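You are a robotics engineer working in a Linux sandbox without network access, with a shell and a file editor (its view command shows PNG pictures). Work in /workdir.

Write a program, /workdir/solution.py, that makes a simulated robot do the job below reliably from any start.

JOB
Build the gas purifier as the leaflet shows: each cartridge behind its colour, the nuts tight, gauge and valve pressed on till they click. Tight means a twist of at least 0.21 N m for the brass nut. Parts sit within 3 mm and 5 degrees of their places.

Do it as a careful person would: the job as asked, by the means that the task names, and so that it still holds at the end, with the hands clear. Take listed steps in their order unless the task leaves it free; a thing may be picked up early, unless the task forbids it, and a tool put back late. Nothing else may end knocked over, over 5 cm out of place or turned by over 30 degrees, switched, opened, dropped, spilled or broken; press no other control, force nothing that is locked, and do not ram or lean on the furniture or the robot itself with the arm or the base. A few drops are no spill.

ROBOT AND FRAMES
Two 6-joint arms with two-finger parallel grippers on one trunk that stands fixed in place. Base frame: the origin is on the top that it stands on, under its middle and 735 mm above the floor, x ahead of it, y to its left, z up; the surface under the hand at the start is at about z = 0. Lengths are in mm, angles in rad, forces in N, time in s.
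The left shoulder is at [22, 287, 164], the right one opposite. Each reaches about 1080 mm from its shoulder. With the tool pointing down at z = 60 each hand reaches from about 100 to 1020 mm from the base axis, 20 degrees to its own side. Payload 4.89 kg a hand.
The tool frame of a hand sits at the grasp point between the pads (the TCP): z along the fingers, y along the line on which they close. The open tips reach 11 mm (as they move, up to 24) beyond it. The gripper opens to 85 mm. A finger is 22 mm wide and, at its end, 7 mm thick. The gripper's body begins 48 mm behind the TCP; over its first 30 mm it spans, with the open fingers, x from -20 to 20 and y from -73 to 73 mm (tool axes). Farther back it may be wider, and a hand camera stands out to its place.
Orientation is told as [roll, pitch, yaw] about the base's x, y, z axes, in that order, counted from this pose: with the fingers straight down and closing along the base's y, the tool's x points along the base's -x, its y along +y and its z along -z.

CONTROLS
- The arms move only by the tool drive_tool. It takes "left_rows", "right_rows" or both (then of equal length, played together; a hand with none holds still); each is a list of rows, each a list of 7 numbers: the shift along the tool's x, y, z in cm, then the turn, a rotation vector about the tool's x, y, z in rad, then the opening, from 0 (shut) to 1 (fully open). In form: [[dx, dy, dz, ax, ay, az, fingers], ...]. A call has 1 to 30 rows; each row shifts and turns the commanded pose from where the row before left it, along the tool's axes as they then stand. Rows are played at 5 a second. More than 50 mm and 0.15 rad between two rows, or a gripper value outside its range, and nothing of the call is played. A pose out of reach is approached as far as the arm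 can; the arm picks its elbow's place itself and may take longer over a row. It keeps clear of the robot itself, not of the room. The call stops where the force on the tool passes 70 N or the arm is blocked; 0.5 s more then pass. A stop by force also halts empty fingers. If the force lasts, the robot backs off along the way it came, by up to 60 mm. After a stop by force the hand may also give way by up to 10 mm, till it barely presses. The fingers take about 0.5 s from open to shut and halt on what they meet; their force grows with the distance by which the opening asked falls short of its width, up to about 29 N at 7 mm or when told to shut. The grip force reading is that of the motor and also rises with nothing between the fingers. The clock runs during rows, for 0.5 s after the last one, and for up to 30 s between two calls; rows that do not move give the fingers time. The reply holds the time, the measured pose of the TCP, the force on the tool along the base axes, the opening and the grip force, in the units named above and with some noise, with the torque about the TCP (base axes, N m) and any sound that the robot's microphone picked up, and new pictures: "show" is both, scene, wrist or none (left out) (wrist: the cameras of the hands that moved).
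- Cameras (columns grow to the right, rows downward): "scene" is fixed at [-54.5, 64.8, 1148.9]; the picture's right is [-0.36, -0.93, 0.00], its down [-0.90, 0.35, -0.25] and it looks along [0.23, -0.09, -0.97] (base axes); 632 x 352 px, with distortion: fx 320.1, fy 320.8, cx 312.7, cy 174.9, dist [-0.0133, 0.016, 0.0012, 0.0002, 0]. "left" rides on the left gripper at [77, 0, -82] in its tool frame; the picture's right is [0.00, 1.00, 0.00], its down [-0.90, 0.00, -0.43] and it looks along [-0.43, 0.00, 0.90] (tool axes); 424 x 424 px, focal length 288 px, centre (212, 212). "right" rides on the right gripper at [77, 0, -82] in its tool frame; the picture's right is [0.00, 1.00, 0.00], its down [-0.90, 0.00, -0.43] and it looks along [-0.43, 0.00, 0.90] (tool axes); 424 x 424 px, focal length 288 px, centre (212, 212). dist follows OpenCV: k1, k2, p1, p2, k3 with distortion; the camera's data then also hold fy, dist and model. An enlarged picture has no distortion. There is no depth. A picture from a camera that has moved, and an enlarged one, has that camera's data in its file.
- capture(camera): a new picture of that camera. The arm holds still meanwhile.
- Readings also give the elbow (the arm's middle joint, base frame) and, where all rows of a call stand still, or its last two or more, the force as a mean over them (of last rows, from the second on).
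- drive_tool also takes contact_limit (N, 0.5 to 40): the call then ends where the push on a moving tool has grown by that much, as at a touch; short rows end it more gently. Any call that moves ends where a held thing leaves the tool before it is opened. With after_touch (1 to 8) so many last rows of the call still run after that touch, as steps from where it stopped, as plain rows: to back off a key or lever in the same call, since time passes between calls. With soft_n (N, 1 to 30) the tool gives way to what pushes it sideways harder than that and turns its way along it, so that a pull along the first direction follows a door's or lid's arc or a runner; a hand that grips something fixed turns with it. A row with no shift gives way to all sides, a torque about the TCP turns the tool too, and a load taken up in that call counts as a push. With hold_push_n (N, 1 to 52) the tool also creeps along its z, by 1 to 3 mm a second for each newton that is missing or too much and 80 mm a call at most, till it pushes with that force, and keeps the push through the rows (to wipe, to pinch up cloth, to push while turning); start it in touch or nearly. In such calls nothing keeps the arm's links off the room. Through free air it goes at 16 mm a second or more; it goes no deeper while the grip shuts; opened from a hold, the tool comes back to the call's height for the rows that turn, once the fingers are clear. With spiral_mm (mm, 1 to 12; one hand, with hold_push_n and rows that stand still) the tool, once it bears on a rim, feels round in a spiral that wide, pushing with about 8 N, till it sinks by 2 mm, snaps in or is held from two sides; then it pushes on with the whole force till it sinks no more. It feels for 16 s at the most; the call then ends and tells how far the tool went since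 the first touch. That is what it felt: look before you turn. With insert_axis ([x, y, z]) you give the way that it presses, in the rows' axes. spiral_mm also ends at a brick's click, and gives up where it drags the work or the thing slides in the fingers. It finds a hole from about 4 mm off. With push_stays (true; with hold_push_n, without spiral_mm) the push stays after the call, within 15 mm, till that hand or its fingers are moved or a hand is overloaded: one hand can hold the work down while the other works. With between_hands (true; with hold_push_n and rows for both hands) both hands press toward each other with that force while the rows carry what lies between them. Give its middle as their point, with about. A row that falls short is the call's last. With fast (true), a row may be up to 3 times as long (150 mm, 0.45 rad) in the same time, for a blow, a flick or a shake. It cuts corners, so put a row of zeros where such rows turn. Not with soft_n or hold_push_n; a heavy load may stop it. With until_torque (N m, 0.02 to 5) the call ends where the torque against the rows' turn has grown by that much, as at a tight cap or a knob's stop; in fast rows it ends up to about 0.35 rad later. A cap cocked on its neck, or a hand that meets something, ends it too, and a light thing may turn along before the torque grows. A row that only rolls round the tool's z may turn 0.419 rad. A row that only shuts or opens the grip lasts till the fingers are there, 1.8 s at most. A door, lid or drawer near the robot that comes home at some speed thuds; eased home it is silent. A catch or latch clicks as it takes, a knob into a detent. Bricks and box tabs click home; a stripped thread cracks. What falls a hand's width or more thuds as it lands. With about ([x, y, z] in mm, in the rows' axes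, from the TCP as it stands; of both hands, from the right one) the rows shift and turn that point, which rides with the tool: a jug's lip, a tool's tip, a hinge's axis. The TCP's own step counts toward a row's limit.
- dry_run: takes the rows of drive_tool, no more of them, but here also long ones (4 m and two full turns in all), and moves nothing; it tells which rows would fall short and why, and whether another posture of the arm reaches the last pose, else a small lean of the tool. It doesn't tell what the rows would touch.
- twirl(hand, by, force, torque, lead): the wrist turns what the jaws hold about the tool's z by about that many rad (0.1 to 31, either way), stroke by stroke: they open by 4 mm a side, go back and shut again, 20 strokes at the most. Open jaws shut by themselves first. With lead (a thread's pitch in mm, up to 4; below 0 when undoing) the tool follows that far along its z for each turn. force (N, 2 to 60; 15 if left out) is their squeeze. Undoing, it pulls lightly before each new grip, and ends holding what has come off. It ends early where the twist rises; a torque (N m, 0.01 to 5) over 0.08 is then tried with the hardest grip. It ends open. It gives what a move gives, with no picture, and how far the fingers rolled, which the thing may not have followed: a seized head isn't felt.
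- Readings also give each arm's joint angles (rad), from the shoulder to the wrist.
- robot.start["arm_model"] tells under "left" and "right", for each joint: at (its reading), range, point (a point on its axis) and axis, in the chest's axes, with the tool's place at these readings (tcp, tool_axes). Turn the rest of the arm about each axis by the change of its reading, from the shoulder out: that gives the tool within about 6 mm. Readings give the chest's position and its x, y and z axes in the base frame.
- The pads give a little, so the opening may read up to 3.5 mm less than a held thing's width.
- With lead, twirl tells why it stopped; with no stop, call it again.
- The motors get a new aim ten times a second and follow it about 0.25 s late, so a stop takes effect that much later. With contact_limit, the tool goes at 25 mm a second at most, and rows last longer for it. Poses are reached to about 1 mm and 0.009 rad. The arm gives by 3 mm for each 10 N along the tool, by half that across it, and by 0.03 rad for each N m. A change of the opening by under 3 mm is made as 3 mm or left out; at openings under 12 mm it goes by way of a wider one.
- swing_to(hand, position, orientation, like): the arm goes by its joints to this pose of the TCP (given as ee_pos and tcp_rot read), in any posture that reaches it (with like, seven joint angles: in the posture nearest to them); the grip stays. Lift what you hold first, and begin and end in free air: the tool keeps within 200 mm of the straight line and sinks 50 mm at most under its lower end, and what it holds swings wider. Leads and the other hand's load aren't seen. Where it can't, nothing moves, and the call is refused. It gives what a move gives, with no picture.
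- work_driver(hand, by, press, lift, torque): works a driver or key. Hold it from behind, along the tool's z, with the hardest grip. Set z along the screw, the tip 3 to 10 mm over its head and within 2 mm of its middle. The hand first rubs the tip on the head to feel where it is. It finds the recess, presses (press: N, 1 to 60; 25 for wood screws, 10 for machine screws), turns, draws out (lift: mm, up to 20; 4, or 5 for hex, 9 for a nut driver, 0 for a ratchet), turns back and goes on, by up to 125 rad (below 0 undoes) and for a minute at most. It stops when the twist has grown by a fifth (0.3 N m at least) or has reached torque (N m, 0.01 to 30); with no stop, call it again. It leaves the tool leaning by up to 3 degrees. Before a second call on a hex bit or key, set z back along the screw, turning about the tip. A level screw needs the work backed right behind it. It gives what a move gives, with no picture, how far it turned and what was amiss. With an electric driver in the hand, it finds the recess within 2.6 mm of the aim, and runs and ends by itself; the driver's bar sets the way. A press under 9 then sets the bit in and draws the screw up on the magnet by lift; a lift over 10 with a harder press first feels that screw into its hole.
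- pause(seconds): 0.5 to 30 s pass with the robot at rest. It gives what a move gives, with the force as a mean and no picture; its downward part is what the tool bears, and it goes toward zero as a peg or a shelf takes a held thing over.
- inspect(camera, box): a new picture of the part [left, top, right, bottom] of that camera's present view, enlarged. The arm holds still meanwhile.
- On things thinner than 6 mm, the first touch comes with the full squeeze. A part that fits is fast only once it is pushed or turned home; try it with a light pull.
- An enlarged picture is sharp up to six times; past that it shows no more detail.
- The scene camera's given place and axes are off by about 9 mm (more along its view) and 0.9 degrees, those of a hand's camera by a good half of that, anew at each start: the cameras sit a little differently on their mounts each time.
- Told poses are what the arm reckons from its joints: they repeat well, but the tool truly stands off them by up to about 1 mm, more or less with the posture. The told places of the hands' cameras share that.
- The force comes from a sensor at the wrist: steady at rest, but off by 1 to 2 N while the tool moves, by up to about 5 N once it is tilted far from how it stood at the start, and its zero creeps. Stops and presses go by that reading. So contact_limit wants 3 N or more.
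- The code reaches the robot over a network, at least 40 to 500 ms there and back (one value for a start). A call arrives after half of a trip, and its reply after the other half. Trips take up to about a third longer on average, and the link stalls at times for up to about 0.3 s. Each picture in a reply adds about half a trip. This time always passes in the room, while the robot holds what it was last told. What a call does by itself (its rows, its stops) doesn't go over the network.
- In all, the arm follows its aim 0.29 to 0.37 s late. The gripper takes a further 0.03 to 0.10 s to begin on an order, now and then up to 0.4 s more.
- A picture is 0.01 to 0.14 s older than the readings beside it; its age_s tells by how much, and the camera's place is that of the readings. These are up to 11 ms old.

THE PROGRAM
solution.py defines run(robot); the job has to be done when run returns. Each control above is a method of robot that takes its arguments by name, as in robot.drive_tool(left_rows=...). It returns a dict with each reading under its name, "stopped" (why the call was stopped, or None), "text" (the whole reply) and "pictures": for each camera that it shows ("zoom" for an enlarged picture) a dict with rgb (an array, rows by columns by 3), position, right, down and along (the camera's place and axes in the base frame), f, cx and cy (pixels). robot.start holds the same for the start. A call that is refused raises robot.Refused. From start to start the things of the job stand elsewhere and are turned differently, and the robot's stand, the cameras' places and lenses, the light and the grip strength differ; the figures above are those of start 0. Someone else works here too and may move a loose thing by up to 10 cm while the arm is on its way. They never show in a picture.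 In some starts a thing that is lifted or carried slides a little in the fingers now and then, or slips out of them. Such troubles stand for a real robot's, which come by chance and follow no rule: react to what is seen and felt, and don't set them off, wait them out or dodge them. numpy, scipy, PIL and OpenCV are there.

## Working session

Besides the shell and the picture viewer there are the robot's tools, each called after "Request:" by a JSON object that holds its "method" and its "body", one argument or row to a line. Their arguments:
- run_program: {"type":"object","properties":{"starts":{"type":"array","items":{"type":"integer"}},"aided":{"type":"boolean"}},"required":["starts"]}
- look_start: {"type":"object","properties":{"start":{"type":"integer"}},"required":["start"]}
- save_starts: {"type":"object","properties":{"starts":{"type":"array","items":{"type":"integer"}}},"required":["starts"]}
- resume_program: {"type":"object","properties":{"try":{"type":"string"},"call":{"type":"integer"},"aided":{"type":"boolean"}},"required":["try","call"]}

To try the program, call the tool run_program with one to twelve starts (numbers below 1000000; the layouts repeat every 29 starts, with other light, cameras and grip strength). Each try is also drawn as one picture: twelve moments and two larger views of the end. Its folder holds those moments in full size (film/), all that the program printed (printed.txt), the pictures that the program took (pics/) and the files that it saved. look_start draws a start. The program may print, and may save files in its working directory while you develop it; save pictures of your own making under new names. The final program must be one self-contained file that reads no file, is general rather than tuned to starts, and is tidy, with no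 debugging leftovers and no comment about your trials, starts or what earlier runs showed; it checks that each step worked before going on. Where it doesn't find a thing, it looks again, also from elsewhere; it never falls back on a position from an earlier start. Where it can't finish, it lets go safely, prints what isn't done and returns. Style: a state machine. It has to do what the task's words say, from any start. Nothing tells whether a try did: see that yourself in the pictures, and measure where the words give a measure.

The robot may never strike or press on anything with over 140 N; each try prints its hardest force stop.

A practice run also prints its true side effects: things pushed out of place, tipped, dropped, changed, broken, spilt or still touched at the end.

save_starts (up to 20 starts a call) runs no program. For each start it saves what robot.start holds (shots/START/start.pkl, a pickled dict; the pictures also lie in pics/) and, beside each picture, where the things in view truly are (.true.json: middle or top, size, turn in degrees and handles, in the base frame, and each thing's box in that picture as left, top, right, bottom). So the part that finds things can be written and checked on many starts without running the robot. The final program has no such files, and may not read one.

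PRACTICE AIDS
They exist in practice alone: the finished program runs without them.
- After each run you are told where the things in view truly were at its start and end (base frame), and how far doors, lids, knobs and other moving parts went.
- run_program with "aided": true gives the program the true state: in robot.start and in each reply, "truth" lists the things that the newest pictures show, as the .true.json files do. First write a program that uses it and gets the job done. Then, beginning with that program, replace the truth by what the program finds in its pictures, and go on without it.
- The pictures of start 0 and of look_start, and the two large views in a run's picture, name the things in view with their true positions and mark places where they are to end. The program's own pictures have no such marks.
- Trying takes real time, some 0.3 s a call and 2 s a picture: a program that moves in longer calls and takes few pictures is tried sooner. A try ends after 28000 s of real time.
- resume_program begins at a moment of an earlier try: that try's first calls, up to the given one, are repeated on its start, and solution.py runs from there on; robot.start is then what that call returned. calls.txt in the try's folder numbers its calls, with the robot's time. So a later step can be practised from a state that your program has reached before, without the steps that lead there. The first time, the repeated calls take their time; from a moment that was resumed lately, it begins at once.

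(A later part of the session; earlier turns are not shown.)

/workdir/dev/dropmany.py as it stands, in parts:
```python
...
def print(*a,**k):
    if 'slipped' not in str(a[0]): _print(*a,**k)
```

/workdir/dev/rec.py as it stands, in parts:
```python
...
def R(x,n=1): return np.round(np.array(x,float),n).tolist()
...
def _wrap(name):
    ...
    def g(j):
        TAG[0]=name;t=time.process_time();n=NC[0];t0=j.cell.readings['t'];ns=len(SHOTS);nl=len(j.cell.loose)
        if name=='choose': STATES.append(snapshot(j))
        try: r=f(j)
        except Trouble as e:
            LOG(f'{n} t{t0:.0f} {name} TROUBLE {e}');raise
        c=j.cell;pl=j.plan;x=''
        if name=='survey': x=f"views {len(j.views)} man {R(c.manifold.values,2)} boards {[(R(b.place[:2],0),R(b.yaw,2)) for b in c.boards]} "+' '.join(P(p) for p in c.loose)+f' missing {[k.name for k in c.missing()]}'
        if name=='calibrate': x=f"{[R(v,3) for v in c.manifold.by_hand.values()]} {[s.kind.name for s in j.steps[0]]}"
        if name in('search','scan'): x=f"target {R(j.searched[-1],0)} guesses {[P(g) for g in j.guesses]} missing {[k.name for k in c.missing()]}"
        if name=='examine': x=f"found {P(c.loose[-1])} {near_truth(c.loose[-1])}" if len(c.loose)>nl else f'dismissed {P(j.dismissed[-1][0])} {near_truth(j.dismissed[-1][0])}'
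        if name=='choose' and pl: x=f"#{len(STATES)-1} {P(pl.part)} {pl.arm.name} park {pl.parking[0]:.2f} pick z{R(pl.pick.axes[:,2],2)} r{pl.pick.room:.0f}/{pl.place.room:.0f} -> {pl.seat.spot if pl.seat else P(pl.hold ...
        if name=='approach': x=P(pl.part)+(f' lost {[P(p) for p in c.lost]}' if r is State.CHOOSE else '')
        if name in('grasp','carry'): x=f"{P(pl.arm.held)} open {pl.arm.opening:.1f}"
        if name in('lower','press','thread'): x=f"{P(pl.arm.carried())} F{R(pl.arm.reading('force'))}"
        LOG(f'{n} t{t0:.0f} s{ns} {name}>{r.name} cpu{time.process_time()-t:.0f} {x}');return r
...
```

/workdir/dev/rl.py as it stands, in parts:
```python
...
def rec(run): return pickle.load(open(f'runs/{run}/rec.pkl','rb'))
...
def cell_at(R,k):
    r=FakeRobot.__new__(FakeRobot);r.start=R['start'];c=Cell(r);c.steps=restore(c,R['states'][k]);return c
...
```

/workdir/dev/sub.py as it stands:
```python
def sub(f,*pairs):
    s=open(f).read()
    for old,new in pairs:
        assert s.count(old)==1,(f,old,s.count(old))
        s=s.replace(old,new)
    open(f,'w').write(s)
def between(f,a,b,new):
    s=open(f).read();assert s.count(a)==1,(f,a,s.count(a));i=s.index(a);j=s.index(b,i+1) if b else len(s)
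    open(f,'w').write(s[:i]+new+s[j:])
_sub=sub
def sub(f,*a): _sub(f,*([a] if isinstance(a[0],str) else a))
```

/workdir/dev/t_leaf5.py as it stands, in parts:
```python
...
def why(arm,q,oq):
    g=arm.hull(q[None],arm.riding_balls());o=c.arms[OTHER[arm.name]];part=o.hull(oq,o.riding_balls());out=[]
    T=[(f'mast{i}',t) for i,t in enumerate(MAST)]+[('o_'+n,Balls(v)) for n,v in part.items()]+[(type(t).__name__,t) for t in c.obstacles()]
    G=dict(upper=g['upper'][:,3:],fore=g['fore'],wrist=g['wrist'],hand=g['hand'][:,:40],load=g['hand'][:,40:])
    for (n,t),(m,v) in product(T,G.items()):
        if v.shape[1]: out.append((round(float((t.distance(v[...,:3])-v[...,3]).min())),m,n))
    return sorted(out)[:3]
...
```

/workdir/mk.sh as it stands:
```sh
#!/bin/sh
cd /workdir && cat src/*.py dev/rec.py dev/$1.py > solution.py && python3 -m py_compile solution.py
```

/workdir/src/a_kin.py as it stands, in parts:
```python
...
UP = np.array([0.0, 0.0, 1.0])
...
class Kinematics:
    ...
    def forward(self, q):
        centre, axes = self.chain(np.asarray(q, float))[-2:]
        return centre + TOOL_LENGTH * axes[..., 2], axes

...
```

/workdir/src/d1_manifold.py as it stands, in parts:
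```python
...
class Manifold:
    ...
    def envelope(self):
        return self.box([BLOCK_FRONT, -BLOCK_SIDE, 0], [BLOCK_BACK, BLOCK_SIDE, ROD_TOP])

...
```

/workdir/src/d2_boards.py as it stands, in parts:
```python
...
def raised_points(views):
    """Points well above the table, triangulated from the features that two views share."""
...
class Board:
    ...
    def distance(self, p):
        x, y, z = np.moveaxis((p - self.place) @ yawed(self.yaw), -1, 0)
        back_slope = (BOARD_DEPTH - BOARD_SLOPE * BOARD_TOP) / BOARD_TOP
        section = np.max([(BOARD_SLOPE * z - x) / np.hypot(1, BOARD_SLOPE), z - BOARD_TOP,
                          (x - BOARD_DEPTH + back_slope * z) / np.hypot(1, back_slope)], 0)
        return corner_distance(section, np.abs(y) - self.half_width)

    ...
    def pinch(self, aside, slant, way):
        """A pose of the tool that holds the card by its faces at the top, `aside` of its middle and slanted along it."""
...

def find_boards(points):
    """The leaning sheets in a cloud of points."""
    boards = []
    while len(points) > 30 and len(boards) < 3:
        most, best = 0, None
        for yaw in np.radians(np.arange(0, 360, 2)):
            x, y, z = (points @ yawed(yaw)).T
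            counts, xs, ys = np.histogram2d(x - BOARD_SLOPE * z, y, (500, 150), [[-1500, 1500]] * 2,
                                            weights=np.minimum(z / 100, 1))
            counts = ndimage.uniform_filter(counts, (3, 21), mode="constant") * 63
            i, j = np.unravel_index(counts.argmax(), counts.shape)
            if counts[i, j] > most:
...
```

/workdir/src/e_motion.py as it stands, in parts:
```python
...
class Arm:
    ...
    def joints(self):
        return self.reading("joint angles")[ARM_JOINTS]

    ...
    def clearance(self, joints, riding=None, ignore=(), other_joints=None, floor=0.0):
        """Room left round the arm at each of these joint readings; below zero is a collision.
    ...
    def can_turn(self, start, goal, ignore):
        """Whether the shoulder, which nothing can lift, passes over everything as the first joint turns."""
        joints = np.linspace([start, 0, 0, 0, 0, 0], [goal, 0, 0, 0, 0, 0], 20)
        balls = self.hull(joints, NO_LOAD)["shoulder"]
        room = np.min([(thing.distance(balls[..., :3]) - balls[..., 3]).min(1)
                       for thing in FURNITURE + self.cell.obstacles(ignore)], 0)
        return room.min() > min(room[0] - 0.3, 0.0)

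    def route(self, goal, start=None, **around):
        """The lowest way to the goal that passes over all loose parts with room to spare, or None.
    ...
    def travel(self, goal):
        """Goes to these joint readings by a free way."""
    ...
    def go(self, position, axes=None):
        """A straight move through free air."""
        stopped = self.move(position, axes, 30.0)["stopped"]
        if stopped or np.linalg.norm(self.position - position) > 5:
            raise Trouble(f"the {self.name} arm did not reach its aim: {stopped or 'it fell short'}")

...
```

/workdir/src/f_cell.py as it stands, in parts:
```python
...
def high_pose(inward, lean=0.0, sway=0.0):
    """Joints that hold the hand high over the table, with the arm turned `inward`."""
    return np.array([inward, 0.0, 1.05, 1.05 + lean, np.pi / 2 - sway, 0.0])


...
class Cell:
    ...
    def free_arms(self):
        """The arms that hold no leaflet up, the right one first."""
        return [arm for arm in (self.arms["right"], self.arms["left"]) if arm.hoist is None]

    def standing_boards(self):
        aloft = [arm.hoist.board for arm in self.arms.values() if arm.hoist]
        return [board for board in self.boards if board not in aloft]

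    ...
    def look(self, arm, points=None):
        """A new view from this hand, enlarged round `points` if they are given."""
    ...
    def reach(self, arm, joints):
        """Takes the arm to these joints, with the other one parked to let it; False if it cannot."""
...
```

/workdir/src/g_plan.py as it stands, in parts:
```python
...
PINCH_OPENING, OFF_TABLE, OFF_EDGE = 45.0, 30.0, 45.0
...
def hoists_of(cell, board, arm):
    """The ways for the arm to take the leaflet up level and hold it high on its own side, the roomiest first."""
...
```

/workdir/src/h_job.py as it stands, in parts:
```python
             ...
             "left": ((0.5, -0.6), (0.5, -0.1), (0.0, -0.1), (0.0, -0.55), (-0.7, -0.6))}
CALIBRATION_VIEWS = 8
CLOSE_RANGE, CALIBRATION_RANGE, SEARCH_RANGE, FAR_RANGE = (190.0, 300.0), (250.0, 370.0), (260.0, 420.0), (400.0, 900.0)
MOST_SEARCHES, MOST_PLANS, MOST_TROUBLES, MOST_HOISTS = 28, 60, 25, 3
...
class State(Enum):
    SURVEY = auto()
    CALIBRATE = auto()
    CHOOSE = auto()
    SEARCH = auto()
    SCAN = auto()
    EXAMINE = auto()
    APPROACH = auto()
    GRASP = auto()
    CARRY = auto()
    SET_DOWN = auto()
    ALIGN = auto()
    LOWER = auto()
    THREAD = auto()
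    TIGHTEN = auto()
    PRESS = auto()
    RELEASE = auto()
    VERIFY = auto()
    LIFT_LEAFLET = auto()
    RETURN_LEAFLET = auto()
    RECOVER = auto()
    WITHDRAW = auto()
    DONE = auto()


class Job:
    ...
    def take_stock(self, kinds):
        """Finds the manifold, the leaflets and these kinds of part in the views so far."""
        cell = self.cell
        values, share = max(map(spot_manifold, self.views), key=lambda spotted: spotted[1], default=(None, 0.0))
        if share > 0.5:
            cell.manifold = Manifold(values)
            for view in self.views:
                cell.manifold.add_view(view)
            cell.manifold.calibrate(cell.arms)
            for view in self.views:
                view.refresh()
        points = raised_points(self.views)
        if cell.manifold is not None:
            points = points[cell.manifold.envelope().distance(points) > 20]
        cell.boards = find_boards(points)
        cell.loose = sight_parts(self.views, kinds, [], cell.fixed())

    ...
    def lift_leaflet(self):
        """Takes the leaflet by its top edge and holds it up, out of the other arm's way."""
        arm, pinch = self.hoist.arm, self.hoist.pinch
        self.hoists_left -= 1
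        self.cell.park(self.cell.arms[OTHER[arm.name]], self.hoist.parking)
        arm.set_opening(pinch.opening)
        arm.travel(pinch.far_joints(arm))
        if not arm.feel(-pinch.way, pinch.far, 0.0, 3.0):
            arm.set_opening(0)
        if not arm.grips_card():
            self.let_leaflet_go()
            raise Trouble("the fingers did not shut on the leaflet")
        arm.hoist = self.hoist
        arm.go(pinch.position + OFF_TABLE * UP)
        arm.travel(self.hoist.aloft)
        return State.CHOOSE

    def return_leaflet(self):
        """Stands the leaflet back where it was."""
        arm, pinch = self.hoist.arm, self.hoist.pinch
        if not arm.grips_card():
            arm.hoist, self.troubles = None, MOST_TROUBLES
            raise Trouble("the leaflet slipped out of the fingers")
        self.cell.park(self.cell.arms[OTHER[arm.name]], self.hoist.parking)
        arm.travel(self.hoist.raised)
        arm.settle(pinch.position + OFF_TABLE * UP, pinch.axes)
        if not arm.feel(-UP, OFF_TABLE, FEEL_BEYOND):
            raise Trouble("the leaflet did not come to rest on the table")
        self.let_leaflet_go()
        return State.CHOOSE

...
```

```bash
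cd /workdir && cat > /tmp/e3.py <<'EOF'
exec(open('dev/sub.py').read())
sub('src/h_job.py',
("""CALIBRATION_VIEWS = 8
""","""OUTWARD_LOOKS = ((0.0, -0.6), (-0.35, -0.6), (-0.7, -0.6), (-0.7, -0.25), (-1.05, -0.6), (-1.05, -0.25))
CALIBRATION_VIEWS = 8
"""),
("""    RETURN_LEAFLET = auto()
""","""    LOOK_ROUND = auto()
    RETURN_LEAFLET = auto()
"""),
("""        arm.go(pinch.position + OFF_TABLE * UP)
        arm.travel(self.hoist.aloft)
        return State.CHOOSE
""","""        arm.go(pinch.position + OFF_TABLE * UP)
        arm.go(*arm.kinematics.forward(self.hoist.lifted))
        arm.travel(self.hoist.aloft)
        return State.LOOK_ROUND

    def look_round(self):
        \"\"\"The arm that the leaflet hemmed in looks over its own side of the table for other leaflets.\"\"\"
        cell, arm = self.cell, self.cell.free_arms()[0]
        points = raised_points([cell.look(arm) for pose in OUTWARD_LOOKS if cell.reach(arm, high_pose(*pose))])
        cell.boards += find_boards(points, cell.standing_boards() + [cell.manifold.envelope()])
        return State.CHOOSE
"""),
("""        arm.travel(self.hoist.raised)
""","""        arm.travel(self.hoist.lifted)
"""),
("""        points = raised_points(self.views)
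        if cell.manifold is not None:
            points = points[cell.manifold.envelope().distance(points) > 20]
        cell.boards = find_boards(points)
""","""        cell.boards = find_boards(raised_points(self.views), [cell.manifold.envelope()] if cell.manifold else [])
"""))
sub('src/d2_boards.py',
("""def find_boards(points):
    \"\"\"The leaning sheets in a cloud of points.\"\"\"
    boards = []
""","""def find_boards(points, known):
    \"\"\"The leaning sheets in a cloud of points, apart from the known things.\"\"\"
    boards = []
    for thing in known:
        points = points[thing.distance(points) > 20]
"""))
s=open('dev/rec.py').read()
s=s.replace("        if name=='calibrate':","        if name=='look_round': x=f\"boards {[(R(b.place[:2],0),R(b.yaw,2),R(b.half_width)) for b in c.boards]}\"\n        if name=='calibrate':")
open('dev/rec.py','w').write(s)
EOF
python3 /tmp/e3.py && ./mk.sh full && grep -n "find_boards\|__bool__\|__len__" src/*.py; sed -n 1,169p src/d1_manifold.py
```

```text
src/d2_boards.py:78:def find_boards(points, known):
src/h_job.py:106:        cell.boards = find_boards(raised_points(self.views), [cell.manifold.envelope()] if cell.manifold else [])
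src/h_job.py:474:        cell.boards += find_boards(points, cell.standing_boards() + [cell.manifold.envelope()])


# ---------------------------------------------------------------- the manifold

# Its own frame: the origin is on the table under the middle rod, x toward its back, y toward the gauge.
BLOCK_FRONT, BLOCK_BACK, BLOCK_SIDE, BLOCK_TOP = -88.0, 40.0, 124.0, 30.0
ROD_RADIUS, ROD_TOP = 4.0, 155.0
RODS = ((0.0, 80.0), (0.0, 0.0), (0.0, -80.0))
BOSS_RADIUS, BOSS_TOP = 18.0, 42.0
PORT_AHEAD, PORT_SIDE, PORT_RADIUS, PORT_TOP = -64.0, 40.0, 4.5, 51.0
GAUGE_PORT, RELIEF_PORT = (PORT_AHEAD, PORT_SIDE), (PORT_AHEAD, -PORT_SIDE)
HEX_RADIUS, HEX_TOP = 10.2, 38.4
LABEL_COLOURS = ("blue", "orange", "black")


def manifold_edges(eye):
    corners = np.array([[BLOCK_FRONT, -BLOCK_SIDE, BLOCK_TOP], [BLOCK_BACK, -BLOCK_SIDE, BLOCK_TOP],
                        [BLOCK_BACK, BLOCK_SIDE, BLOCK_TOP], [BLOCK_FRONT, BLOCK_SIDE, BLOCK_TOP]])
    pieces = []
    for start, end in zip(corners, np.roll(corners, -1, 0)):
        edge = line_edges(start, end, unit(np.cross(end - start, UP)), LIGHTER)
        pieces += [edge.where(facing(edge, eye) > 0.1),
                   line_edges(start, end, edge.outward[0], ANY_STEP).where(facing(edge, eye) < -0.02)]
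    for _, y in RODS:
        for z, inside in ((BOSS_TOP, LIGHTER), (BLOCK_TOP, -LIGHTER)):
            ring = ring_edges(np.array([0.0, y, z]), UP, BOSS_RADIUS, inside)
            pieces.append(ring.where(facing(ring, eye) > 0.15))
        pieces.append(flank_edges(np.array([0.0, y, BOSS_TOP + 5]), UP, ROD_TOP - BOSS_TOP - 20, ROD_RADIUS,
                                  eye, -LIGHTER))
    for y in (-PORT_SIDE, PORT_SIDE):
        corners = [np.array([PORT_AHEAD, y, 0.0]) + HEX_RADIUS * heading(k * np.pi / 3) for k in range(7)]
        for start, end in zip(corners, corners[1:]):
            outward = unit(np.cross(end - start, UP))
            z = BLOCK_TOP if outward @ (eye - start) > 0 else HEX_TOP
            edge = line_edges(start + z * UP, end + z * UP, outward, YELLOWER, 2.5)
            pieces.append(edge.where(~hidden_by(edge, eye, np.array([PORT_AHEAD, y, HEX_TOP]), UP,
                                                PORT_TOP - HEX_TOP + 1, PORT_RADIUS + 1)))
    return Edges.join(pieces)


def level_pose(values):
    """The pose of an upright thing from x, y, yaw and, if given, its height over the table."""
    return np.array([values[0], values[1], values[3] if len(values) > 3 else 0.0]), yawed(values[2])


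def spot_manifold(view):
    """The manifold's x, y and yaw from its pair of brass ports, and how well its edges agree."""
    count, _, stats, centres = cv2.connectedComponentsWithStats(
        ((view.colour("brass") > 75) & view.open).astype(np.uint8))
    spots = view.on_level(centres[1:], HEX_TOP + 2)
    ports = [spot for spot, area in zip(spots, stats[1:, cv2.CC_STAT_AREA])
             if 100 < area * view.pixel_size(spot) ** 2 < 900]
    best, best_share = None, 0.0
    for gauge_port in ports:
        for valve_port in ports:
            if abs(flat_distance(gauge_port, valve_port) - 2 * PORT_SIDE) < 8:
                side = gauge_port - valve_port
                yaw = np.arctan2(-side[0], side[1])
                start = np.array([*((gauge_port + valve_port) / 2 - PORT_AHEAD * heading(yaw))[:2], yaw])
                values, share = fit_pose([(view, view.open)], manifold_edges, level_pose, start,
                                         np.array([5.0, 5.0, 0.05]), (5, 3, 2))
                shown = view.sample(view.open, view.project(
                    level_pose(values)[0] + manifold_edges(1e3 * UP).points @ yawed(values[2]).T)[None]).mean()
                if share * min(1.0, shown / 0.7) > best_share:
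                    best, best_share = values, share * min(1.0, shown / 0.7)
    return best, best_share


class Manifold:
    """Where the manifold stands, for each hand as that hand reckons."""

    def __init__(self, values):
        self.by_hand = {hand: np.append(values[:3], 0.0) for hand in HANDS}
        self.views = []
        self.stand_at(values)

    def stand_at(self, values):
        """Sets up its solids: the block, the lugs and hose nipples on its ends, the rods, ports and their collars."""
        self.values = np.array(values[:3], float)
        self.block = [self.box([BLOCK_FRONT, -BLOCK_SIDE, 0], [BLOCK_BACK, BLOCK_SIDE, BLOCK_TOP]),
                      self.box([-38, -BLOCK_SIDE - 22, 0], [32, BLOCK_SIDE + 22, 24])]
        self.pins, self.collars = {}, {}
        for spot in (*RODS, GAUGE_PORT, RELIEF_PORT):
            place, rod = self.point([*spot, 0]), spot in RODS
            self.pins[spot] = Post(place, ROD_RADIUS, ROD_TOP) if rod else Post(place, PORT_RADIUS, PORT_TOP)
            self.collars[spot] = Post(place, BOSS_RADIUS, BOSS_TOP) if rod else Post(place, HEX_RADIUS, HEX_TOP)
        self.fittings = [*self.pins.values(), *self.collars.values()]
        self.solids = self.block + self.fittings

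    @property
    def yaw(self):
        return self.values[2]

    def point(self, local, hand=None):
        place, axes = level_pose(self.values if hand is None else self.by_hand[hand])
        return place + np.asarray(local, float) @ axes.T

    def box(self, low, high):
        low, high = np.array(low, float), np.array(high, float)
        return Box(self.point((low + high) / 2), yawed(self.yaw), (high - low) / 2)

    def envelope(self):
        return self.box([BLOCK_FRONT, -BLOCK_SIDE, 0], [BLOCK_BACK, BLOCK_SIDE, ROD_TOP])

    def add_view(self, view):
        """Keeps a view for the calibration if the manifold shows well in it."""
        values, share = spot_manifold(view)
        if share < 0.5 or flat_distance(values, self.values) > 40:
            values, share = fit_pose([(view, view.open)], manifold_edges, level_pose, self.by_hand[view.arm.name],
                                     np.array([8.0, 8.0, 0.02, 4.0]), (12, 8, 5, 3, 2))
        if share >= 0.5:
            self.views.append((view, values))
        return share >= 0.5

    def calibrate(self, arms):
        """Solves for the manifold's pose and for how both cameras sit on their mounts."""
        spread = np.array([1e3, 1e3, 10.0] + [4.0, 4.0, 4.0, 0.007, 0.007, 0.007, 0.8, 0.8, 0.002, 0.6] * 2)
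        start = np.concatenate([self.values, np.zeros(20)])
        values, poses = start, [pose for _, pose in self.views]

        def of_hand(v, hand):
            own = v[3 + 10 * HANDS.index(hand):][:10]
            return own[:6], np.append(v[:3], 0.0) + own[6:]

        for reach in (4, 3, 2):
            sightings = []
            for (view, _), pose in zip(self.views, poses):
                place, axes = level_pose(pose)
                sightings.append(sight_edges(view, manifold_edges((view.place - place) @ axes), place, axes, reach))

            def misfit(v):
                parts = []
                for s in sightings:
                    error, pose = of_hand(v, s.view.arm.name)
                    parts.append(s.misfit(*level_pose(pose), error) * s.weights)
                return np.concatenate(parts)

            values = robust_fit(misfit, values, lambda v: 1.5 * (v - start) / spread, 30.0 if reach == 4 else 1.5)
            values = robust_fit(misfit, values, lambda v: 1.5 * (v - start) / spread, 1.0)
            for hand in HANDS:
                arms[hand].mount_error, self.by_hand[hand] = of_hand(values, hand)
            for view, _ in self.views:
                view.refresh()
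            poses = [self.by_hand[view.arm.name] for view, _ in self.views]
        self.stand_at(values)
        self.views = [(view, pose) for (view, _), pose in zip(self.views, poses)]
        return float(np.median(np.abs(misfit(values))))

    def read_labels(self):
        """The colour on the front of the block before each rod, or None while that is in doubt."""
        total, weight = np.zeros((2, len(RODS), len(LABEL_COLOURS)))
        for view, _ in self.views:
            for k, (_, side) in enumerate(RODS):
                points = self.point([[BLOCK_FRONT, side + y, z] for y in range(-32, 33, 4) for z in (10, 15, 20)],
                                    view.arm.name)
                squareness = unit(points[0] - view.place) @ heading(self.yaw)
                if squareness > 0.2:
                    pixels = view.project(points)[None]
                    shown = squareness * view.sample(view.open, pixels)[0]
                    red, _, blue = view.sample(view.tones(), pixels)[0].T
                    tint = (red - blue) / (red + blue + 0.1)
                    total[k] += [shown @ step_up(-tint, 0.08, 0.2), shown @ step_up(tint, 0.08, 0.2),
                                 shown @ step_up(np.abs(tint), 0.2, 0.08)]
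                    weight[k] += shown.sum()
        shares = total / (weight + 5)
        ranked = sorted(permutations(range(3)), key=lambda order: -shares[range(3), order].sum())
        if shares[range(3), ranked[0]].sum() - shares[range(3), ranked[1]].sum() < 0.4:
            return None
        return [LABEL_COLOURS[k] for k in ranked[0]]
```

Request:
{"method": "run_program", "body": {
  "starts": [226,284,313,342,229,230,231,233,234,235],
  "aided": true
}}

```text
start 226: the program ran to its end; ended at 1313 s after 536 calls; force stops 0; side effects: gp leaflet is still touched; picture: runs/042_start226/film.png
truly, at the start (base frame, mm): drying cartridge middle [220.0, 6.0, 42.0], turned 22.0 degrees; column sleeve middle [368.0, -251.0, 50.0], turned -8.0 degrees; column lid middle [578.0, 412.0, 11.0], turned 152.0 degrees; oxygen cartridge middle [250.0, -179.0, 42.0], turned -82.0 degrees; column sleeve middle [534.0, 13.0, 50.0], turned 102.0 degrees; column lid middle [582.0, 581.0, 11.0], turned 39.0 degrees; carbon cartridge middle [292.0, 17.0, 42.0], turned 77.0 degrees; column sleeve middle [388.0, -104.0, 50.0], turned 82.0 degrees; column lid middle [908.0, 406.0, 11.0], turned 32.0 degrees; brass nut middle [663.0, 201.0, 9.0], turned 82.0 degrees; brass nut middle [751.0, 197.0, 9.0], turned -170.0 degrees; brass nut middle [847.0, 314.0, 9.0], turned 28.0 degrees; pressure gauge middle [625.0, 355.0, 18.0], turned 44.0 degrees; relief valve middle [695.0, 450.0, 14.0], turned 80.0 degrees; purifier leaflet middle [279.0, 334.0, 133.0], turned 53.0 degrees
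truly, at the end (base frame, mm): drying cartridge middle [415.0, 136.0, 80.0], turned 22.0 degrees; column sleeve middle [415.0, 137.0, 80.0], turned 37.0 degrees; column lid middle [415.0, 138.0, 133.0], turned -83.0 degrees; oxygen cartridge middle [470.0, 194.0, 80.0], turned -67.0 degrees; column sleeve middle [528.0, 251.0, 80.0], turned 117.0 degrees; column lid middle [471.0, 194.0, 133.0], turned 27.0 degrees; carbon cartridge middle [527.0, 250.0, 80.0], turned 77.0 degrees; column sleeve middle [471.0, 194.0, 80.0], turned 97.0 degrees; column lid middle [527.0, 250.0, 133.0], turned 27.0 degrees; brass nut middle [528.0, 250.0, 152.0], turned 72.0 degrees; brass nut middle [471.0, 194.0, 152.0], turned 133.0 degrees; brass nut middle [414.0, 137.0, 152.0], turned -62.0 degrees; pressure gauge middle [488.0, 120.0, 53.0], turned 164.0 degrees; relief valve middle [545.0, 177.0, 55.0], turned 107.0 degrees; purifier leaflet middle [448.0, -715.0, 453.0], turned -53.0 degrees
return_leaflet: the right arm finds no free way
return_leaflet: the right arm finds no free way
return_leaflet: the right arm finds no free way
return_leaflet: the right arm finds no free way
return_leaflet: the right arm finds no free way
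return_leaflet: the right arm finds no free way
return_leaflet: the right arm finds no free way
return_leaflet: the right arm finds no free way
return_leaflet: the right arm finds no free way
return_leaflet: the right arm finds no free way
return_leaflet: the right arm finds no free way
return_leaflet: the right arm finds no free way
return_leaflet: the right arm finds no free way
return_leaflet: the right arm finds no free way
return_leaflet: the right arm finds no free way
return_leaflet: the right arm finds no free way
return_leaflet: the right arm finds no free way
return_leaflet: the right arm finds no free way
return_leaflet: the right arm finds no free way
return_leaflet: the right arm finds no free way
return_leaflet: the right arm finds no free way
return_leaflet: the right arm finds no free way
return_leaflet: the right arm finds no free way
return_leaflet: the right arm finds no free way
return_leaflet: the right arm finds no free way
the right arm finds no free way
The purifier is built.

start 284: the program ran to its end; ended at 1348 s after 507 calls; force stops 0; side effects: gp leaflet is still touched; picture: runs/042_start284/film.png
truly, at the start (base frame, mm): drying cartridge middle [220.0, 6.0, 42.0], turned 22.0 degrees; column lid middle [578.0, 412.0, 11.0], turned 152.0 degrees; oxygen cartridge middle [250.0, -179.0, 42.0], turned -82.0 degrees; column sleeve middle [534.0, 13.0, 50.0], turned 102.0 degrees; column lid middle [582.0, 581.0, 11.0], turned 39.0 degrees; carbon cartridge middle [292.0, 17.0, 42.0], turned 77.0 degrees; column sleeve middle [388.0, -104.0, 50.0], turned 82.0 degrees; column lid middle [908.0, 406.0, 11.0], turned 32.0 degrees; brass nut middle [663.0, 201.0, 9.0], turned 82.0 degrees; brass nut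 middle [751.0, 197.0, 9.0], turned -170.0 degrees; brass nut middle [847.0, 314.0, 9.0], turned 28.0 degrees; pressure gauge middle [625.0, 355.0, 18.0], turned 44.0 degrees; relief valve middle [695.0, 450.0, 14.0], turned 80.0 degrees; purifier leaflet middle [279.0, 334.0, 133.0], turned 53.0 degrees
truly, at the end (base frame, mm): drying cartridge middle [415.0, 137.0, 80.0], turned 16.0 degrees; column sleeve middle [414.0, 136.0, 80.0], turned 37.0 degrees; column lid middle [414.0, 137.0, 133.0], turned -89.0 degrees; oxygen cartridge middle [471.0, 193.0, 80.0], turned -67.0 degrees; column sleeve middle [528.0, 251.0, 80.0], turned 117.0 degrees; column lid middle [527.0, 250.0, 133.0], turned -5.0 degrees; carbon cartridge middle [528.0, 250.0, 80.0], turned 77.0 degrees; column sleeve middle [471.0, 193.0, 80.0], turned 97.0 degrees; column lid middle [471.0, 193.0, 133.0], turned 31.0 degrees; brass nut middle [528.0, 250.0, 152.0], turned 72.0 degrees; brass nut middle [471.0, 194.0, 152.0], turned 125.0 degrees; brass nut middle [414.0, 137.0, 152.0], turned -51.0 degrees; pressure gauge middle [488.0, 120.0, 53.0], turned 164.0 degrees; relief valve middle [545.0, 177.0, 55.0], turned 120.0 degrees; purifier leaflet middle [458.0, -716.0, 461.0], turned -52.0 degrees
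return_leaflet: the right arm finds no free way
return_leaflet: the right arm finds no free way
return_leaflet: the right arm finds no free way
return_leaflet: the right arm finds no free way
return_leaflet: the right arm finds no free way
return_leaflet: the right arm finds no free way
return_leaflet: the right arm finds no free way
return_leaflet: the right arm finds no free way
return_leaflet: the right arm finds no free way
return_leaflet: the right arm finds no free way
return_leaflet: the right arm finds no free way
return_leaflet: the right arm finds no free way
return_leaflet: the right arm finds no free way
return_leaflet: the right arm finds no free way
return_leaflet: the right arm finds no free way
return_leaflet: the right arm finds no free way
return_leaflet: the right arm finds no free way
return_leaflet: the right arm finds no free way
return_leaflet: the right arm finds no free way
return_leaflet: the right arm finds no free way
return_leaflet: the right arm finds no free way
return_leaflet: the right arm finds no free way
return_leaflet: the right arm finds no free way
return_leaflet: the right arm finds no free way
return_leaflet: the right arm finds no free way
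the right arm finds no free way
The purifier is built.

start 313: the program ran to its end; ended at 1461 s after 531 calls; force stops 0; side effects: gp leaflet is still touched; picture: runs/042_start313/film.png
truly, at the start (base frame, mm): drying cartridge middle [220.0, 6.0, 42.0], turned 22.0 degrees; column sleeve middle [368.0, -251.0, 50.0], turned -8.0 degrees; column lid middle [578.0, 412.0, 11.0], turned 152.0 degrees; oxygen cartridge middle [250.0, -179.0, 42.0], turned -82.0 degrees; column sleeve middle [534.0, 13.0, 50.0], turned 102.0 degrees; column lid middle [582.0, 581.0, 11.0], turned 39.0 degrees; carbon cartridge middle [292.0, 17.0, 42.0], turned 77.0 degrees; column sleeve middle [388.0, -104.0, 50.0], turned 82.0 degrees; column lid middle [908.0, 406.0, 11.0], turned 32.0 degrees; brass nut middle [663.0, 201.0, 9.0], turned 82.0 degrees; brass nut middle [751.0, 197.0, 9.0], turned -170.0 degrees; brass nut middle [847.0, 314.0, 9.0], turned 28.0 degrees; pressure gauge middle [625.0, 355.0, 18.0], turned 44.0 degrees; relief valve middle [695.0, 450.0, 14.0], turned 80.0 degrees; purifier leaflet middle [279.0, 334.0, 133.0], turned 53.0 degrees
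truly, at the end (base frame, mm): drying cartridge middle [414.0, 137.0, 80.0], turned 22.0 degrees; column sleeve middle [415.0, 138.0, 80.0], turned 37.0 degrees; column lid middle [414.0, 137.0, 133.0], turned -89.0 degrees; oxygen cartridge middle [471.0, 193.0, 80.0], turned -67.0 degrees; column sleeve middle [527.0, 251.0, 80.0], turned 117.0 degrees; column lid middle [471.0, 193.0, 133.0], turned 40.0 degrees; column sleeve middle [471.0, 193.0, 80.0], turned 97.0 degrees; column lid middle [527.0, 250.0, 133.0], turned 31.0 degrees; brass nut middle [528.0, 250.0, 152.0], turned 75.0 degrees; brass nut middle [471.0, 194.0, 152.0], turned 133.0 degrees; brass nut middle [414.0, 137.0, 152.0], turned -52.0 degrees; pressure gauge middle [488.0, 120.0, 53.0], turned 163.0 degrees; relief valve middle [545.0, 177.0, 55.0], turned 76.0 degrees; purifier leaflet middle [457.0, -713.0, 460.0], turned -52.0 degrees
return_leaflet: the right arm finds no free way
return_leaflet: the right arm finds no free way
return_leaflet: the right arm finds no free way
return_leaflet: the right arm finds no free way
return_leaflet: the right arm finds no free way
return_leaflet: the right arm finds no free way
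return_leaflet: the right arm finds no free way
return_leaflet: the right arm finds no free way
return_leaflet: the right arm finds no free way
return_leaflet: the right arm finds no free way
return_leaflet: the right arm finds no free way
return_leaflet: the right arm finds no free way
return_leaflet: the right arm finds no free way
return_leaflet: the right arm finds no free way
return_leaflet: the right arm finds no free way
return_leaflet: the right arm finds no free way
return_leaflet: the right arm finds no free way
return_leaflet: the right arm finds no free way
return_leaflet: the right arm finds no free way
return_leaflet: the right arm finds no free way
return_leaflet: the right arm finds no free way
return_leaflet: the right arm finds no free way
return_leaflet: the right arm finds no free way
return_leaflet: the right arm finds no free way
return_leaflet: the right arm finds no free way
the right arm finds no free way
The purifier is built.

start 342: the program ran to its end; ended at 1308 s after 525 calls; force stops 0; side effects: gp leaflet is still touched; picture: runs/042_start342/film.png
truly, at the start (base frame, mm): drying cartridge middle [220.0, 6.0, 42.0], turned 22.0 degrees; column sleeve middle [368.0, -251.0, 50.0], turned -8.0 degrees; column lid middle [578.0, 412.0, 11.0], turned 152.0 degrees; oxygen cartridge middle [250.0, -179.0, 42.0], turned -82.0 degrees; column sleeve middle [534.0, 13.0, 50.0], turned 102.0 degrees; column lid middle [582.0, 581.0, 11.0], turned 39.0 degrees; carbon cartridge middle [292.0, 17.0, 42.0], turned 77.0 degrees; column sleeve middle [388.0, -104.0, 50.0], turned 82.0 degrees; column lid middle [908.0, 406.0, 11.0], turned 32.0 degrees; brass nut middle [663.0, 201.0, 9.0], turned 82.0 degrees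; brass nut middle [751.0, 197.0, 9.0], turned -170.0 degrees; brass nut middle [847.0, 314.0, 9.0], turned 28.0 degrees; pressure gauge middle [625.0, 355.0, 18.0], turned 44.0 degrees; relief valve middle [695.0, 450.0, 14.0], turned 80.0 degrees; purifier leaflet middle [279.0, 334.0, 133.0], turned 53.0 degrees
truly, at the end (base frame, mm): drying cartridge middle [414.0, 137.0, 80.0], turned 22.0 degrees; column sleeve middle [415.0, 137.0, 80.0], turned 37.0 degrees; column lid middle [414.0, 137.0, 133.0], turned -88.0 degrees; oxygen cartridge middle [471.0, 193.0, 80.0], turned -67.0 degrees; column sleeve middle [528.0, 251.0, 80.0], turned 117.0 degrees; column lid middle [528.0, 250.0, 133.0], turned 9.0 degrees; carbon cartridge middle [528.0, 250.0, 80.0], turned 77.0 degrees; column sleeve middle [471.0, 194.0, 80.0], turned 97.0 degrees; column lid middle [470.0, 193.0, 133.0], turned 31.0 degrees; brass nut middle [528.0, 250.0, 152.0], turned 72.0 degrees; brass nut middle [471.0, 194.0, 152.0], turned 125.0 degrees; brass nut middle [414.0, 137.0, 152.0], turned -49.0 degrees; pressure gauge middle [488.0, 120.0, 53.0], turned 164.0 degrees; relief valve middle [545.0, 176.0, 55.0], turned 74.0 degrees; purifier leaflet middle [457.0, -718.0, 463.0], turned -52.0 degrees
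return_leaflet: the right arm finds no free way
return_leaflet: the right arm finds no free way
return_leaflet: the right arm finds no free way
return_leaflet: the right arm finds no free way
return_leaflet: the right arm finds no free way
return_leaflet: the right arm finds no free way
return_leaflet: the right arm finds no free way
return_leaflet: the right arm finds no free way
return_leaflet: the right arm finds no free way
return_leaflet: the right arm finds no free way
return_leaflet: the right arm finds no free way
return_leaflet: the right arm finds no free way
return_leaflet: the right arm finds no free way
return_leaflet: the right arm finds no free way
return_leaflet: the right arm finds no free way
return_leaflet: the right arm finds no free way
return_leaflet: the right arm finds no free way
return_leaflet: the right arm finds no free way
return_leaflet: the right arm finds no free way
return_leaflet: the right arm finds no free way
return_leaflet: the right arm finds no free way
return_leaflet: the right arm finds no free way
return_leaflet: the right arm finds no free way
return_leaflet: the right arm finds no free way
return_leaflet: the right arm finds no free way
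the right arm finds no free way
The purifier is built.

start 229: the program ran to its end; ended at 1284 s after 564 calls; force stops 0; side effects: none; picture: runs/042_start229/film.png
truly, at the start (base frame, mm): drying cartridge middle [171.0, 172.0, 42.0], turned 155.0 degrees; column sleeve middle [418.0, 221.0, 50.0], turned -92.0 degrees; column lid middle [455.0, -475.0, 11.0], turned 53.0 degrees; oxygen cartridge middle [241.0, 449.0, 42.0], turned -108.0 degrees; column sleeve middle [181.0, 71.0, 50.0], turned 118.0 degrees; column lid middle [410.0, -352.0, 11.0], turned 90.0 degrees; carbon cartridge middle [291.0, 192.0, 42.0], turned 166.0 degrees; column sleeve middle [413.0, 398.0, 50.0], turned -61.0 degrees; column lid middle [154.0, -186.0, 11.0], turned -102.0 degrees; brass nut middle [290.0, -206.0, 9.0], turned 17.0 degrees; brass nut middle [228.0, -281.0, 9.0], turned 92.0 degrees; brass nut middle [155.0, -337.0, 9.0], turned -123.0 degrees; pressure gauge middle [303.0, -264.0, 18.0], turned -82.0 degrees; relief valve middle [333.0, -371.0, 14.0], turned -101.0 degrees; purifier leaflet middle [577.0, -131.0, 133.0], turned -90.0 degrees
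truly, at the end (base frame, mm): drying cartridge middle [303.0, 59.0, 80.0], turned 140.0 degrees; column sleeve middle [303.0, 60.0, 80.0], turned -92.0 degrees; column lid middle [304.0, -21.0, 133.0], turned 128.0 degrees; oxygen cartridge middle [304.0, -19.0, 80.0], turned -18.0 degrees; column sleeve middle [305.0, -100.0, 80.0], turned 103.0 degrees; column lid middle [304.0, 60.0, 133.0], turned 164.0 degrees; carbon cartridge middle [303.0, -101.0, 80.0], turned 136.0 degrees; column sleeve middle [303.0, -20.0, 80.0], turned 43.0 degrees; column lid middle [304.0, -99.0, 133.0], turned -87.0 degrees; brass nut middle [304.0, 60.0, 152.0], turned -58.0 degrees; brass nut middle [304.0, -100.0, 152.0], turned 45.0 degrees; brass nut middle [304.0, -20.0, 152.0], turned -44.0 degrees; pressure gauge middle [240.0, 20.0, 53.0], turned -82.0 degrees; relief valve middle [241.0, -60.0, 56.0], turned 152.0 degrees
The purifier is built.

start 230: the program ran to its end; ended at 1295 s after 535 calls; force stops 0; side effects: none; picture: runs/042_start230/film.png
truly, at the start (base frame, mm): drying cartridge middle [230.0, 233.0, 42.0], turned -109.0 degrees; column sleeve middle [211.0, 402.0, 50.0], turned -21.0 degrees; column lid middle [401.0, -122.0, 11.0], turned -18.0 degrees; oxygen cartridge middle [347.0, 282.0, 42.0], turned -108.0 degrees; column sleeve middle [415.0, -5.0, 50.0], turned 168.0 degrees; column lid middle [226.0, -260.0, 11.0], turned -161.0 degrees; carbon cartridge middle [124.0, 69.0, 42.0], turned -56.0 degrees; column sleeve middle [364.0, 100.0, 50.0], turned -153.0 degrees; column lid middle [311.0, -489.0, 11.0], turned -108.0 degrees; brass nut middle [113.0, -219.0, 9.0], turned 18.0 degrees; brass nut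 middle [294.0, -275.0, 9.0], turned -75.0 degrees; brass nut middle [183.0, -359.0, 9.0], turned 55.0 degrees; pressure gauge middle [432.0, -311.0, 18.0], turned -74.0 degrees; relief valve middle [413.0, -389.0, 14.0], turned 176.0 degrees; purifier leaflet middle [583.0, 9.0, 133.0], turned -91.0 degrees; pellet case middle [620.0, -470.0, 9.0], turned -8.0 degrees
truly, at the end (base frame, mm): drying cartridge middle [304.0, 10.0, 80.0], turned -123.0 degrees; column sleeve middle [304.0, -151.0, 80.0], turned 99.0 degrees; column lid middle [303.0, 10.0, 133.0], turned -138.0 degrees; oxygen cartridge middle [303.0, -70.0, 80.0], turned -92.0 degrees; column sleeve middle [304.0, -70.0, 80.0], turned -162.0 degrees; column lid middle [303.0, -150.0, 133.0], turned -131.0 degrees; carbon cartridge middle [305.0, -150.0, 80.0], turned -100.0 degrees; column sleeve middle [304.0, 10.0, 80.0], turned -138.0 degrees; column lid middle [304.0, -70.0, 133.0], turned 3.0 degrees; brass nut middle [304.0, -150.0, 152.0], turned -50.0 degrees; brass nut middle [304.0, 10.0, 152.0], turned -121.0 degrees; brass nut middle [304.0, -70.0, 152.0], turned -14.0 degrees; pressure gauge middle [240.0, -30.0, 53.0], turned -74.0 degrees; relief valve middle [240.0, -110.0, 55.0], turned -76.0 degrees
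The purifier is built.

start 231: the program ran to its end; ended at 1286 s after 522 calls; force stops 0; side effects: none; picture: runs/042_start231/film.png
truly, at the start (base frame, mm): column sleeve middle [165.0, -178.0, 50.0], turned -88.0 degrees; column lid middle [191.0, -377.0, 11.0], turned 178.0 degrees; oxygen cartridge middle [290.0, 274.0, 42.0], turned -92.0 degrees; column sleeve middle [87.0, 183.0, 50.0], turned -6.0 degrees; column lid middle [108.0, -301.0, 11.0], turned -155.0 degrees; carbon cartridge middle [129.0, -43.0, 42.0], turned 41.0 degrees; column sleeve middle [152.0, 273.0, 50.0], turned 118.0 degrees; column lid middle [362.0, -553.0, 11.0], turned -60.0 degrees; brass nut middle [234.0, -317.0, 9.0], turned -101.0 degrees; brass nut middle [377.0, -296.0, 9.0], turned 42.0 degrees; brass nut middle [236.0, -485.0, 9.0], turned -115.0 degrees; pressure gauge middle [323.0, -359.0, 18.0], turned -63.0 degrees; relief valve middle [398.0, -435.0, 20.0], turned -90.0 degrees; purifier leaflet middle [578.0, -166.0, 133.0], turned -95.0 degrees
truly, at the end (base frame, mm): drying cartridge middle [304.0, -40.0, 80.0], turned 105.0 degrees; column sleeve middle [305.0, -40.0, 80.0], turned -88.0 degrees; column lid middle [304.0, -121.0, 133.0], turned -167.0 degrees; oxygen cartridge middle [304.0, -120.0, 80.0], turned -121.0 degrees; column sleeve middle [304.0, -201.0, 80.0], turned -36.0 degrees; column lid middle [305.0, -200.0, 133.0], turned 10.0 degrees; carbon cartridge middle [305.0, -200.0, 80.0], turned -64.0 degrees; column sleeve middle [304.0, -120.0, 80.0], turned 43.0 degrees; column lid middle [305.0, -39.0, 133.0], turned 0.0 degrees; brass nut middle [304.0, -200.0, 152.0], turned -140.0 degrees;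 brass nut middle [304.0, -40.0, 152.0], turned 27.0 degrees; brass nut middle [304.0, -120.0, 152.0], turned -119.0 degrees; pressure gauge middle [240.0, -80.0, 53.0], turned -48.0 degrees; relief valve middle [241.0, -160.0, 55.0], turned -60.0 degrees
truly, parts that move: brown sample box lid flap turns from 90 (shut) to 0 (open) degrees: 0 at the start, 0 to 0 on the way, 0 at the end
The purifier is built.

start 233: the program ran to its end; ended at 1480 s after 534 calls; force stops 0; side effects: none; picture: runs/042_start233/film.png
truly, at the start (base frame, mm): column sleeve middle [405.0, -104.0, 50.0], turned -95.0 degrees; column lid middle [127.0, -64.0, 11.0], turned 28.0 degrees; oxygen cartridge middle [333.0, 501.0, 42.0], turned 77.0 degrees; column sleeve middle [525.0, 332.0, 50.0], turned -111.0 degrees; column lid middle [264.0, -376.0, 11.0], turned 81.0 degrees; carbon cartridge middle [353.0, 241.0, 42.0], turned -98.0 degrees; column sleeve middle [170.0, 199.0, 50.0], turned 58.0 degrees; column lid middle [142.0, -157.0, 11.0], turned 178.0 degrees; brass nut middle [270.0, -183.0, 9.0], turned 167.0 degrees; brass nut middle [301.0, -277.0, 9.0], turned -60.0 degrees; brass nut middle [156.0, -294.0, 9.0], turned -80.0 degrees; pressure gauge middle [334.0, -194.0, 18.0], turned -154.0 degrees; relief valve middle [461.0, -259.0, 14.0], turned 92.0 degrees; purifier leaflet middle [580.0, 5.0, 133.0], turned -88.0 degrees; strontium ball middle [580.0, 725.0, 27.0], turned -180.0 degrees; strontium ball middle [652.0, 725.0, 27.0], turned -180.0 degrees
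truly, at the end (base frame, mm): drying cartridge middle [303.0, 110.0, 80.0], turned -159.0 degrees; column sleeve middle [303.0, -50.0, 80.0], turned -65.0 degrees; column lid middle [305.0, 110.0, 133.0], turned -2.0 degrees; oxygen cartridge middle [305.0, 31.0, 80.0], turned -132.0 degrees; column sleeve middle [305.0, 110.0, 80.0], turned 144.0 degrees; column lid middle [304.0, 30.0, 133.0], turned 156.0 degrees; carbon cartridge middle [304.0, -49.0, 80.0], turned -113.0 degrees; column sleeve middle [303.0, 30.0, 80.0], turned 13.0 degrees; column lid middle [304.0, -50.0, 133.0], turned -168.0 degrees; brass nut middle [304.0, 30.0, 152.0], turned 161.0 degrees; brass nut middle [304.0, 110.0, 152.0], turned -63.0 degrees; brass nut middle [304.0, -50.0, 152.0], turned -156.0 degrees; pressure gauge middle [240.0, 70.0, 53.0], turned -170.0 degrees; relief valve middle [240.0, -10.0, 55.0], turned 150.0 degrees
The purifier is built.

start 234: the program ran to its end; ended at 1346 s after 525 calls; force stops 0; side effects: none; picture: runs/042_start234/film.png
truly, at the start (base frame, mm): drying cartridge middle [320.0, 140.0, 42.0], turned -15.0 degrees; column sleeve middle [416.0, 22.0, 50.0], turned -170.0 degrees; column lid middle [118.0, -39.0, 11.0], turned -177.0 degrees; oxygen cartridge middle [271.0, 270.0, 42.0], turned 89.0 degrees; column lid middle [408.0, -58.0, 11.0], turned -157.0 degrees; carbon cartridge middle [174.0, 76.0, 42.0], turned -90.0 degrees; column sleeve middle [392.0, 252.0, 50.0], turned -53.0 degrees; column lid middle [342.0, -505.0, 11.0], turned 63.0 degrees; brass nut middle [348.0, -236.0, 9.0], turned -102.0 degrees; brass nut middle [266.0, -328.0, 9.0], turned 50.0 degrees; brass nut middle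 [312.0, -418.0, 9.0], turned -100.0 degrees; pressure gauge middle [411.0, -290.0, 18.0], turned -92.0 degrees; relief valve middle [378.0, -399.0, 20.0], turned -75.0 degrees; purifier leaflet middle [566.0, -138.0, 133.0], turned -91.0 degrees; pellet case middle [620.0, -470.0, 9.0], turned -8.0 degrees; brown sample box lid flap middle [704.0, -520.0, 2.0], turned to 0.0 degrees (shut 90.0, open 0.0)
truly, at the end (base frame, mm): drying cartridge middle [304.0, 9.0, 80.0], turned -31.0 degrees; column sleeve middle [305.0, -150.0, 80.0], turned -159.0 degrees; column lid middle [304.0, -151.0, 133.0], turned -151.0 degrees; oxygen cartridge middle [304.0, -69.0, 80.0], turned 59.0 degrees; column sleeve middle [304.0, -70.0, 80.0], turned 83.0 degrees; column lid middle [305.0, 10.0, 133.0], turned 98.0 degrees; carbon cartridge middle [304.0, -151.0, 80.0], turned -134.0 degrees; column sleeve middle [304.0, 10.0, 80.0], turned -69.0 degrees; column lid middle [304.0, -70.0, 133.0], turned 168.0 degrees; brass nut middle [304.0, 10.0, 152.0], turned 137.0 degrees; brass nut middle [304.0, -150.0, 152.0], turned 52.0 degrees; brass nut middle [304.0, -70.0, 152.0], turned -118.0 degrees; pressure gauge middle [240.0, -30.0, 53.0], turned -93.0 degrees; relief valve middle [240.0, -110.0, 55.0], turned -45.0 degrees
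truly, parts that move: brown sample box lid flap turns from 90 (shut) to 0 (open) degrees: 0 at the start, 0 to 0 on the way, 0 at the end
The purifier is built.

start 235: the program ran to its end; ended at 1330 s after 542 calls; force stops 0; side effects: none; picture: runs/042_start235/film.png
truly, at the start (base frame, mm): drying cartridge middle [350.0, 291.0, 42.0], turned -44.0 degrees; column sleeve middle [146.0, -48.0, 50.0], turned 124.0 degrees; column lid middle [397.0, -125.0, 11.0], turned 170.0 degrees; oxygen cartridge middle [293.0, 318.0, 42.0], turned -102.0 degrees; column sleeve middle [369.0, 179.0, 50.0], turned 75.0 degrees; column lid middle [118.0, -129.0, 11.0], turned -88.0 degrees; carbon cartridge middle [157.0, 122.0, 42.0], turned 64.0 degrees; column sleeve middle [347.0, 383.0, 50.0], turned -7.0 degrees; column lid middle [57.0, -256.0, 11.0], turned 90.0 degrees; brass nut middle [223.0, -219.0, 9.0], turned -105.0 degrees; brass nut middle [339.0, -193.0, 9.0], turned -86.0 degrees; brass nut middle [325.0, -340.0, 9.0], turned -72.0 degrees; pressure gauge middle [317.0, -256.0, 18.0], turned -68.0 degrees; relief valve middle [399.0, -266.0, 20.0], turned -111.0 degrees; purifier leaflet middle [568.0, -131.0, 133.0], turned -83.0 degrees; strontium ball middle [580.0, 675.0, 27.0], turned 180.0 degrees
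truly, at the end (base frame, mm): drying cartridge middle [304.0, 59.0, 80.0], turned -57.0 degrees; column sleeve middle [303.0, 60.0, 80.0], turned 155.0 degrees; column lid middle [304.0, -20.0, 133.0], turned 65.0 degrees; oxygen cartridge middle [304.0, -21.0, 80.0], turned -58.0 degrees; column sleeve middle [304.0, -100.0, 80.0], turned 76.0 degrees; column lid middle [304.0, 60.0, 133.0], turned -88.0 degrees; carbon cartridge middle [304.0, -100.0, 80.0], turned 34.0 degrees; column sleeve middle [304.0, -20.0, 80.0], turned -7.0 degrees; column lid middle [304.0, -100.0, 133.0], turned -24.0 degrees; brass nut middle [304.0, 60.0, 152.0], turned -108.0 degrees; brass nut middle [304.0, -100.0, 152.0], turned 149.0 degrees; brass nut middle [304.0, -20.0, 152.0], turned -38.0 degrees; pressure gauge middle [240.0, 20.0, 53.0], turned -67.0 degrees; relief valve middle [240.0, -60.0, 55.0], turned -139.0 degrees
carry: the relief valve slipped out of the fingers
The purifier is built.
```

```bash
cd /workdir; grep -h "look_round" runs/042_start{226,284,313,342}/log.txt | cut -c1-250; cat > dev/t_leaf8.py <<'EOF'
exec(open('dev/t_relay.py').read().split("if sys.argv[0]")[0])
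exec('def why'+open('dev/t_leaf5.py').read().split('def why')[1].split('for q in ([')[0])
np.set_printoptions(suppress=True,precision=2,linewidth=200)
for run in ('042_start284','042_start226'):
    R=rec(run);k=next(i for i,s in enumerate(R['states']) if len(s['boards'])>1 or s['read']['right_opening']<6)-1
    c=cell_at(R,k);b=c.boards[0];r=c.arms['right'];l=c.arms['left'];h=next(hoists_of(c,b,r));print(k,h.lifted,h.aloft,h.parking)
    c=cell_at(R,len(R['states'])-1);r=h.arm=c.arms['right'];h.board=c.boards[0];r.hoist=h;l=c.arms['left']
    print(r.joints,l.joints,[vars(b) for b in c.boards],r.opening)
    print(r.clearance(h.lifted),why(r,h.lifted,l.joints),r.clearance(r.joints),r.can_turn(r.joints[0],h.lifted[0],()),r.route(h.lifted) is not None)
EOF
python3 dev/t_leaf8.py | sed 's/np.float64//g'
```

```text
253 t467 s74 look_round>CHOOSE cpu2 boards [([351.0, 276.0], 2.5, 214.0), ([287.0, 772.0], 3.89, 281.3)]
250 t489 s73 look_round>CHOOSE cpu1 boards [([348.0, 273.0], 2.5, 214.0), ([306.0, 752.0], 3.92, 314.6)]
243 t519 s73 look_round>CHOOSE cpu2 boards [([352.0, 278.0], 2.5, 214.0), ([308.0, 748.0], 3.92, 319.6)]
246 t458 s73 look_round>CHOOSE cpu1 boards [([349.0, 274.0], 2.5, 214.0), ([304.0, 753.0], 3.9, 311.7)]
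8 [1.28 0.4  0.89 1.38 2.09 0.26] [-0.55  0.    1.05  1.15  2.09  0.26] [ 0.3  -0.35  0.7   0.35  2.47  0.  ]
[-0.55 -0.    1.05  1.14  2.09  0.26] [ 0.31 -0.34  0.69  0.34  2.47  0.01] [{'place': array([347.94, 273.16,   0.  ]), 'yaw': (2.499436132375384), 'half_width': 214.0}, {'place': array([305.77, 751.57,   0.  ]), 'yaw': (3.915689828415467), 'half_width': (314.6101849572489)}] 2.7
[-5.76] [(-6, 'load', 'Board'), (48, 'load', 'Part'), (55, 'load', 'Part')] [40.] True False
8 [1.27 0.41 0.87 1.37 2.09 0.26] [-0.55  0.    1.05  1.14  2.09  0.26] [ 0.3  -0.35  0.7   0.35  2.47  0.  ]
[-0.56 -0.01  1.06  1.15  2.09  0.26] [ 0.31 -0.34  0.68  0.33  2.47  0.02] [{'place': array([350.74, 275.97,   0.  ]), 'yaw': (2.495037011821477), 'half_width': 214.0}, {'place': array([286.75, 772.28,   0.  ]), 'yaw': (3.8920489440384287), 'half_width': (281.2712530457418)}] 2.9
[-4.27] [(-4, 'load', 'Board'), (47, 'load', 'Part'), (54, 'load', 'Part')] [40.] True False
```

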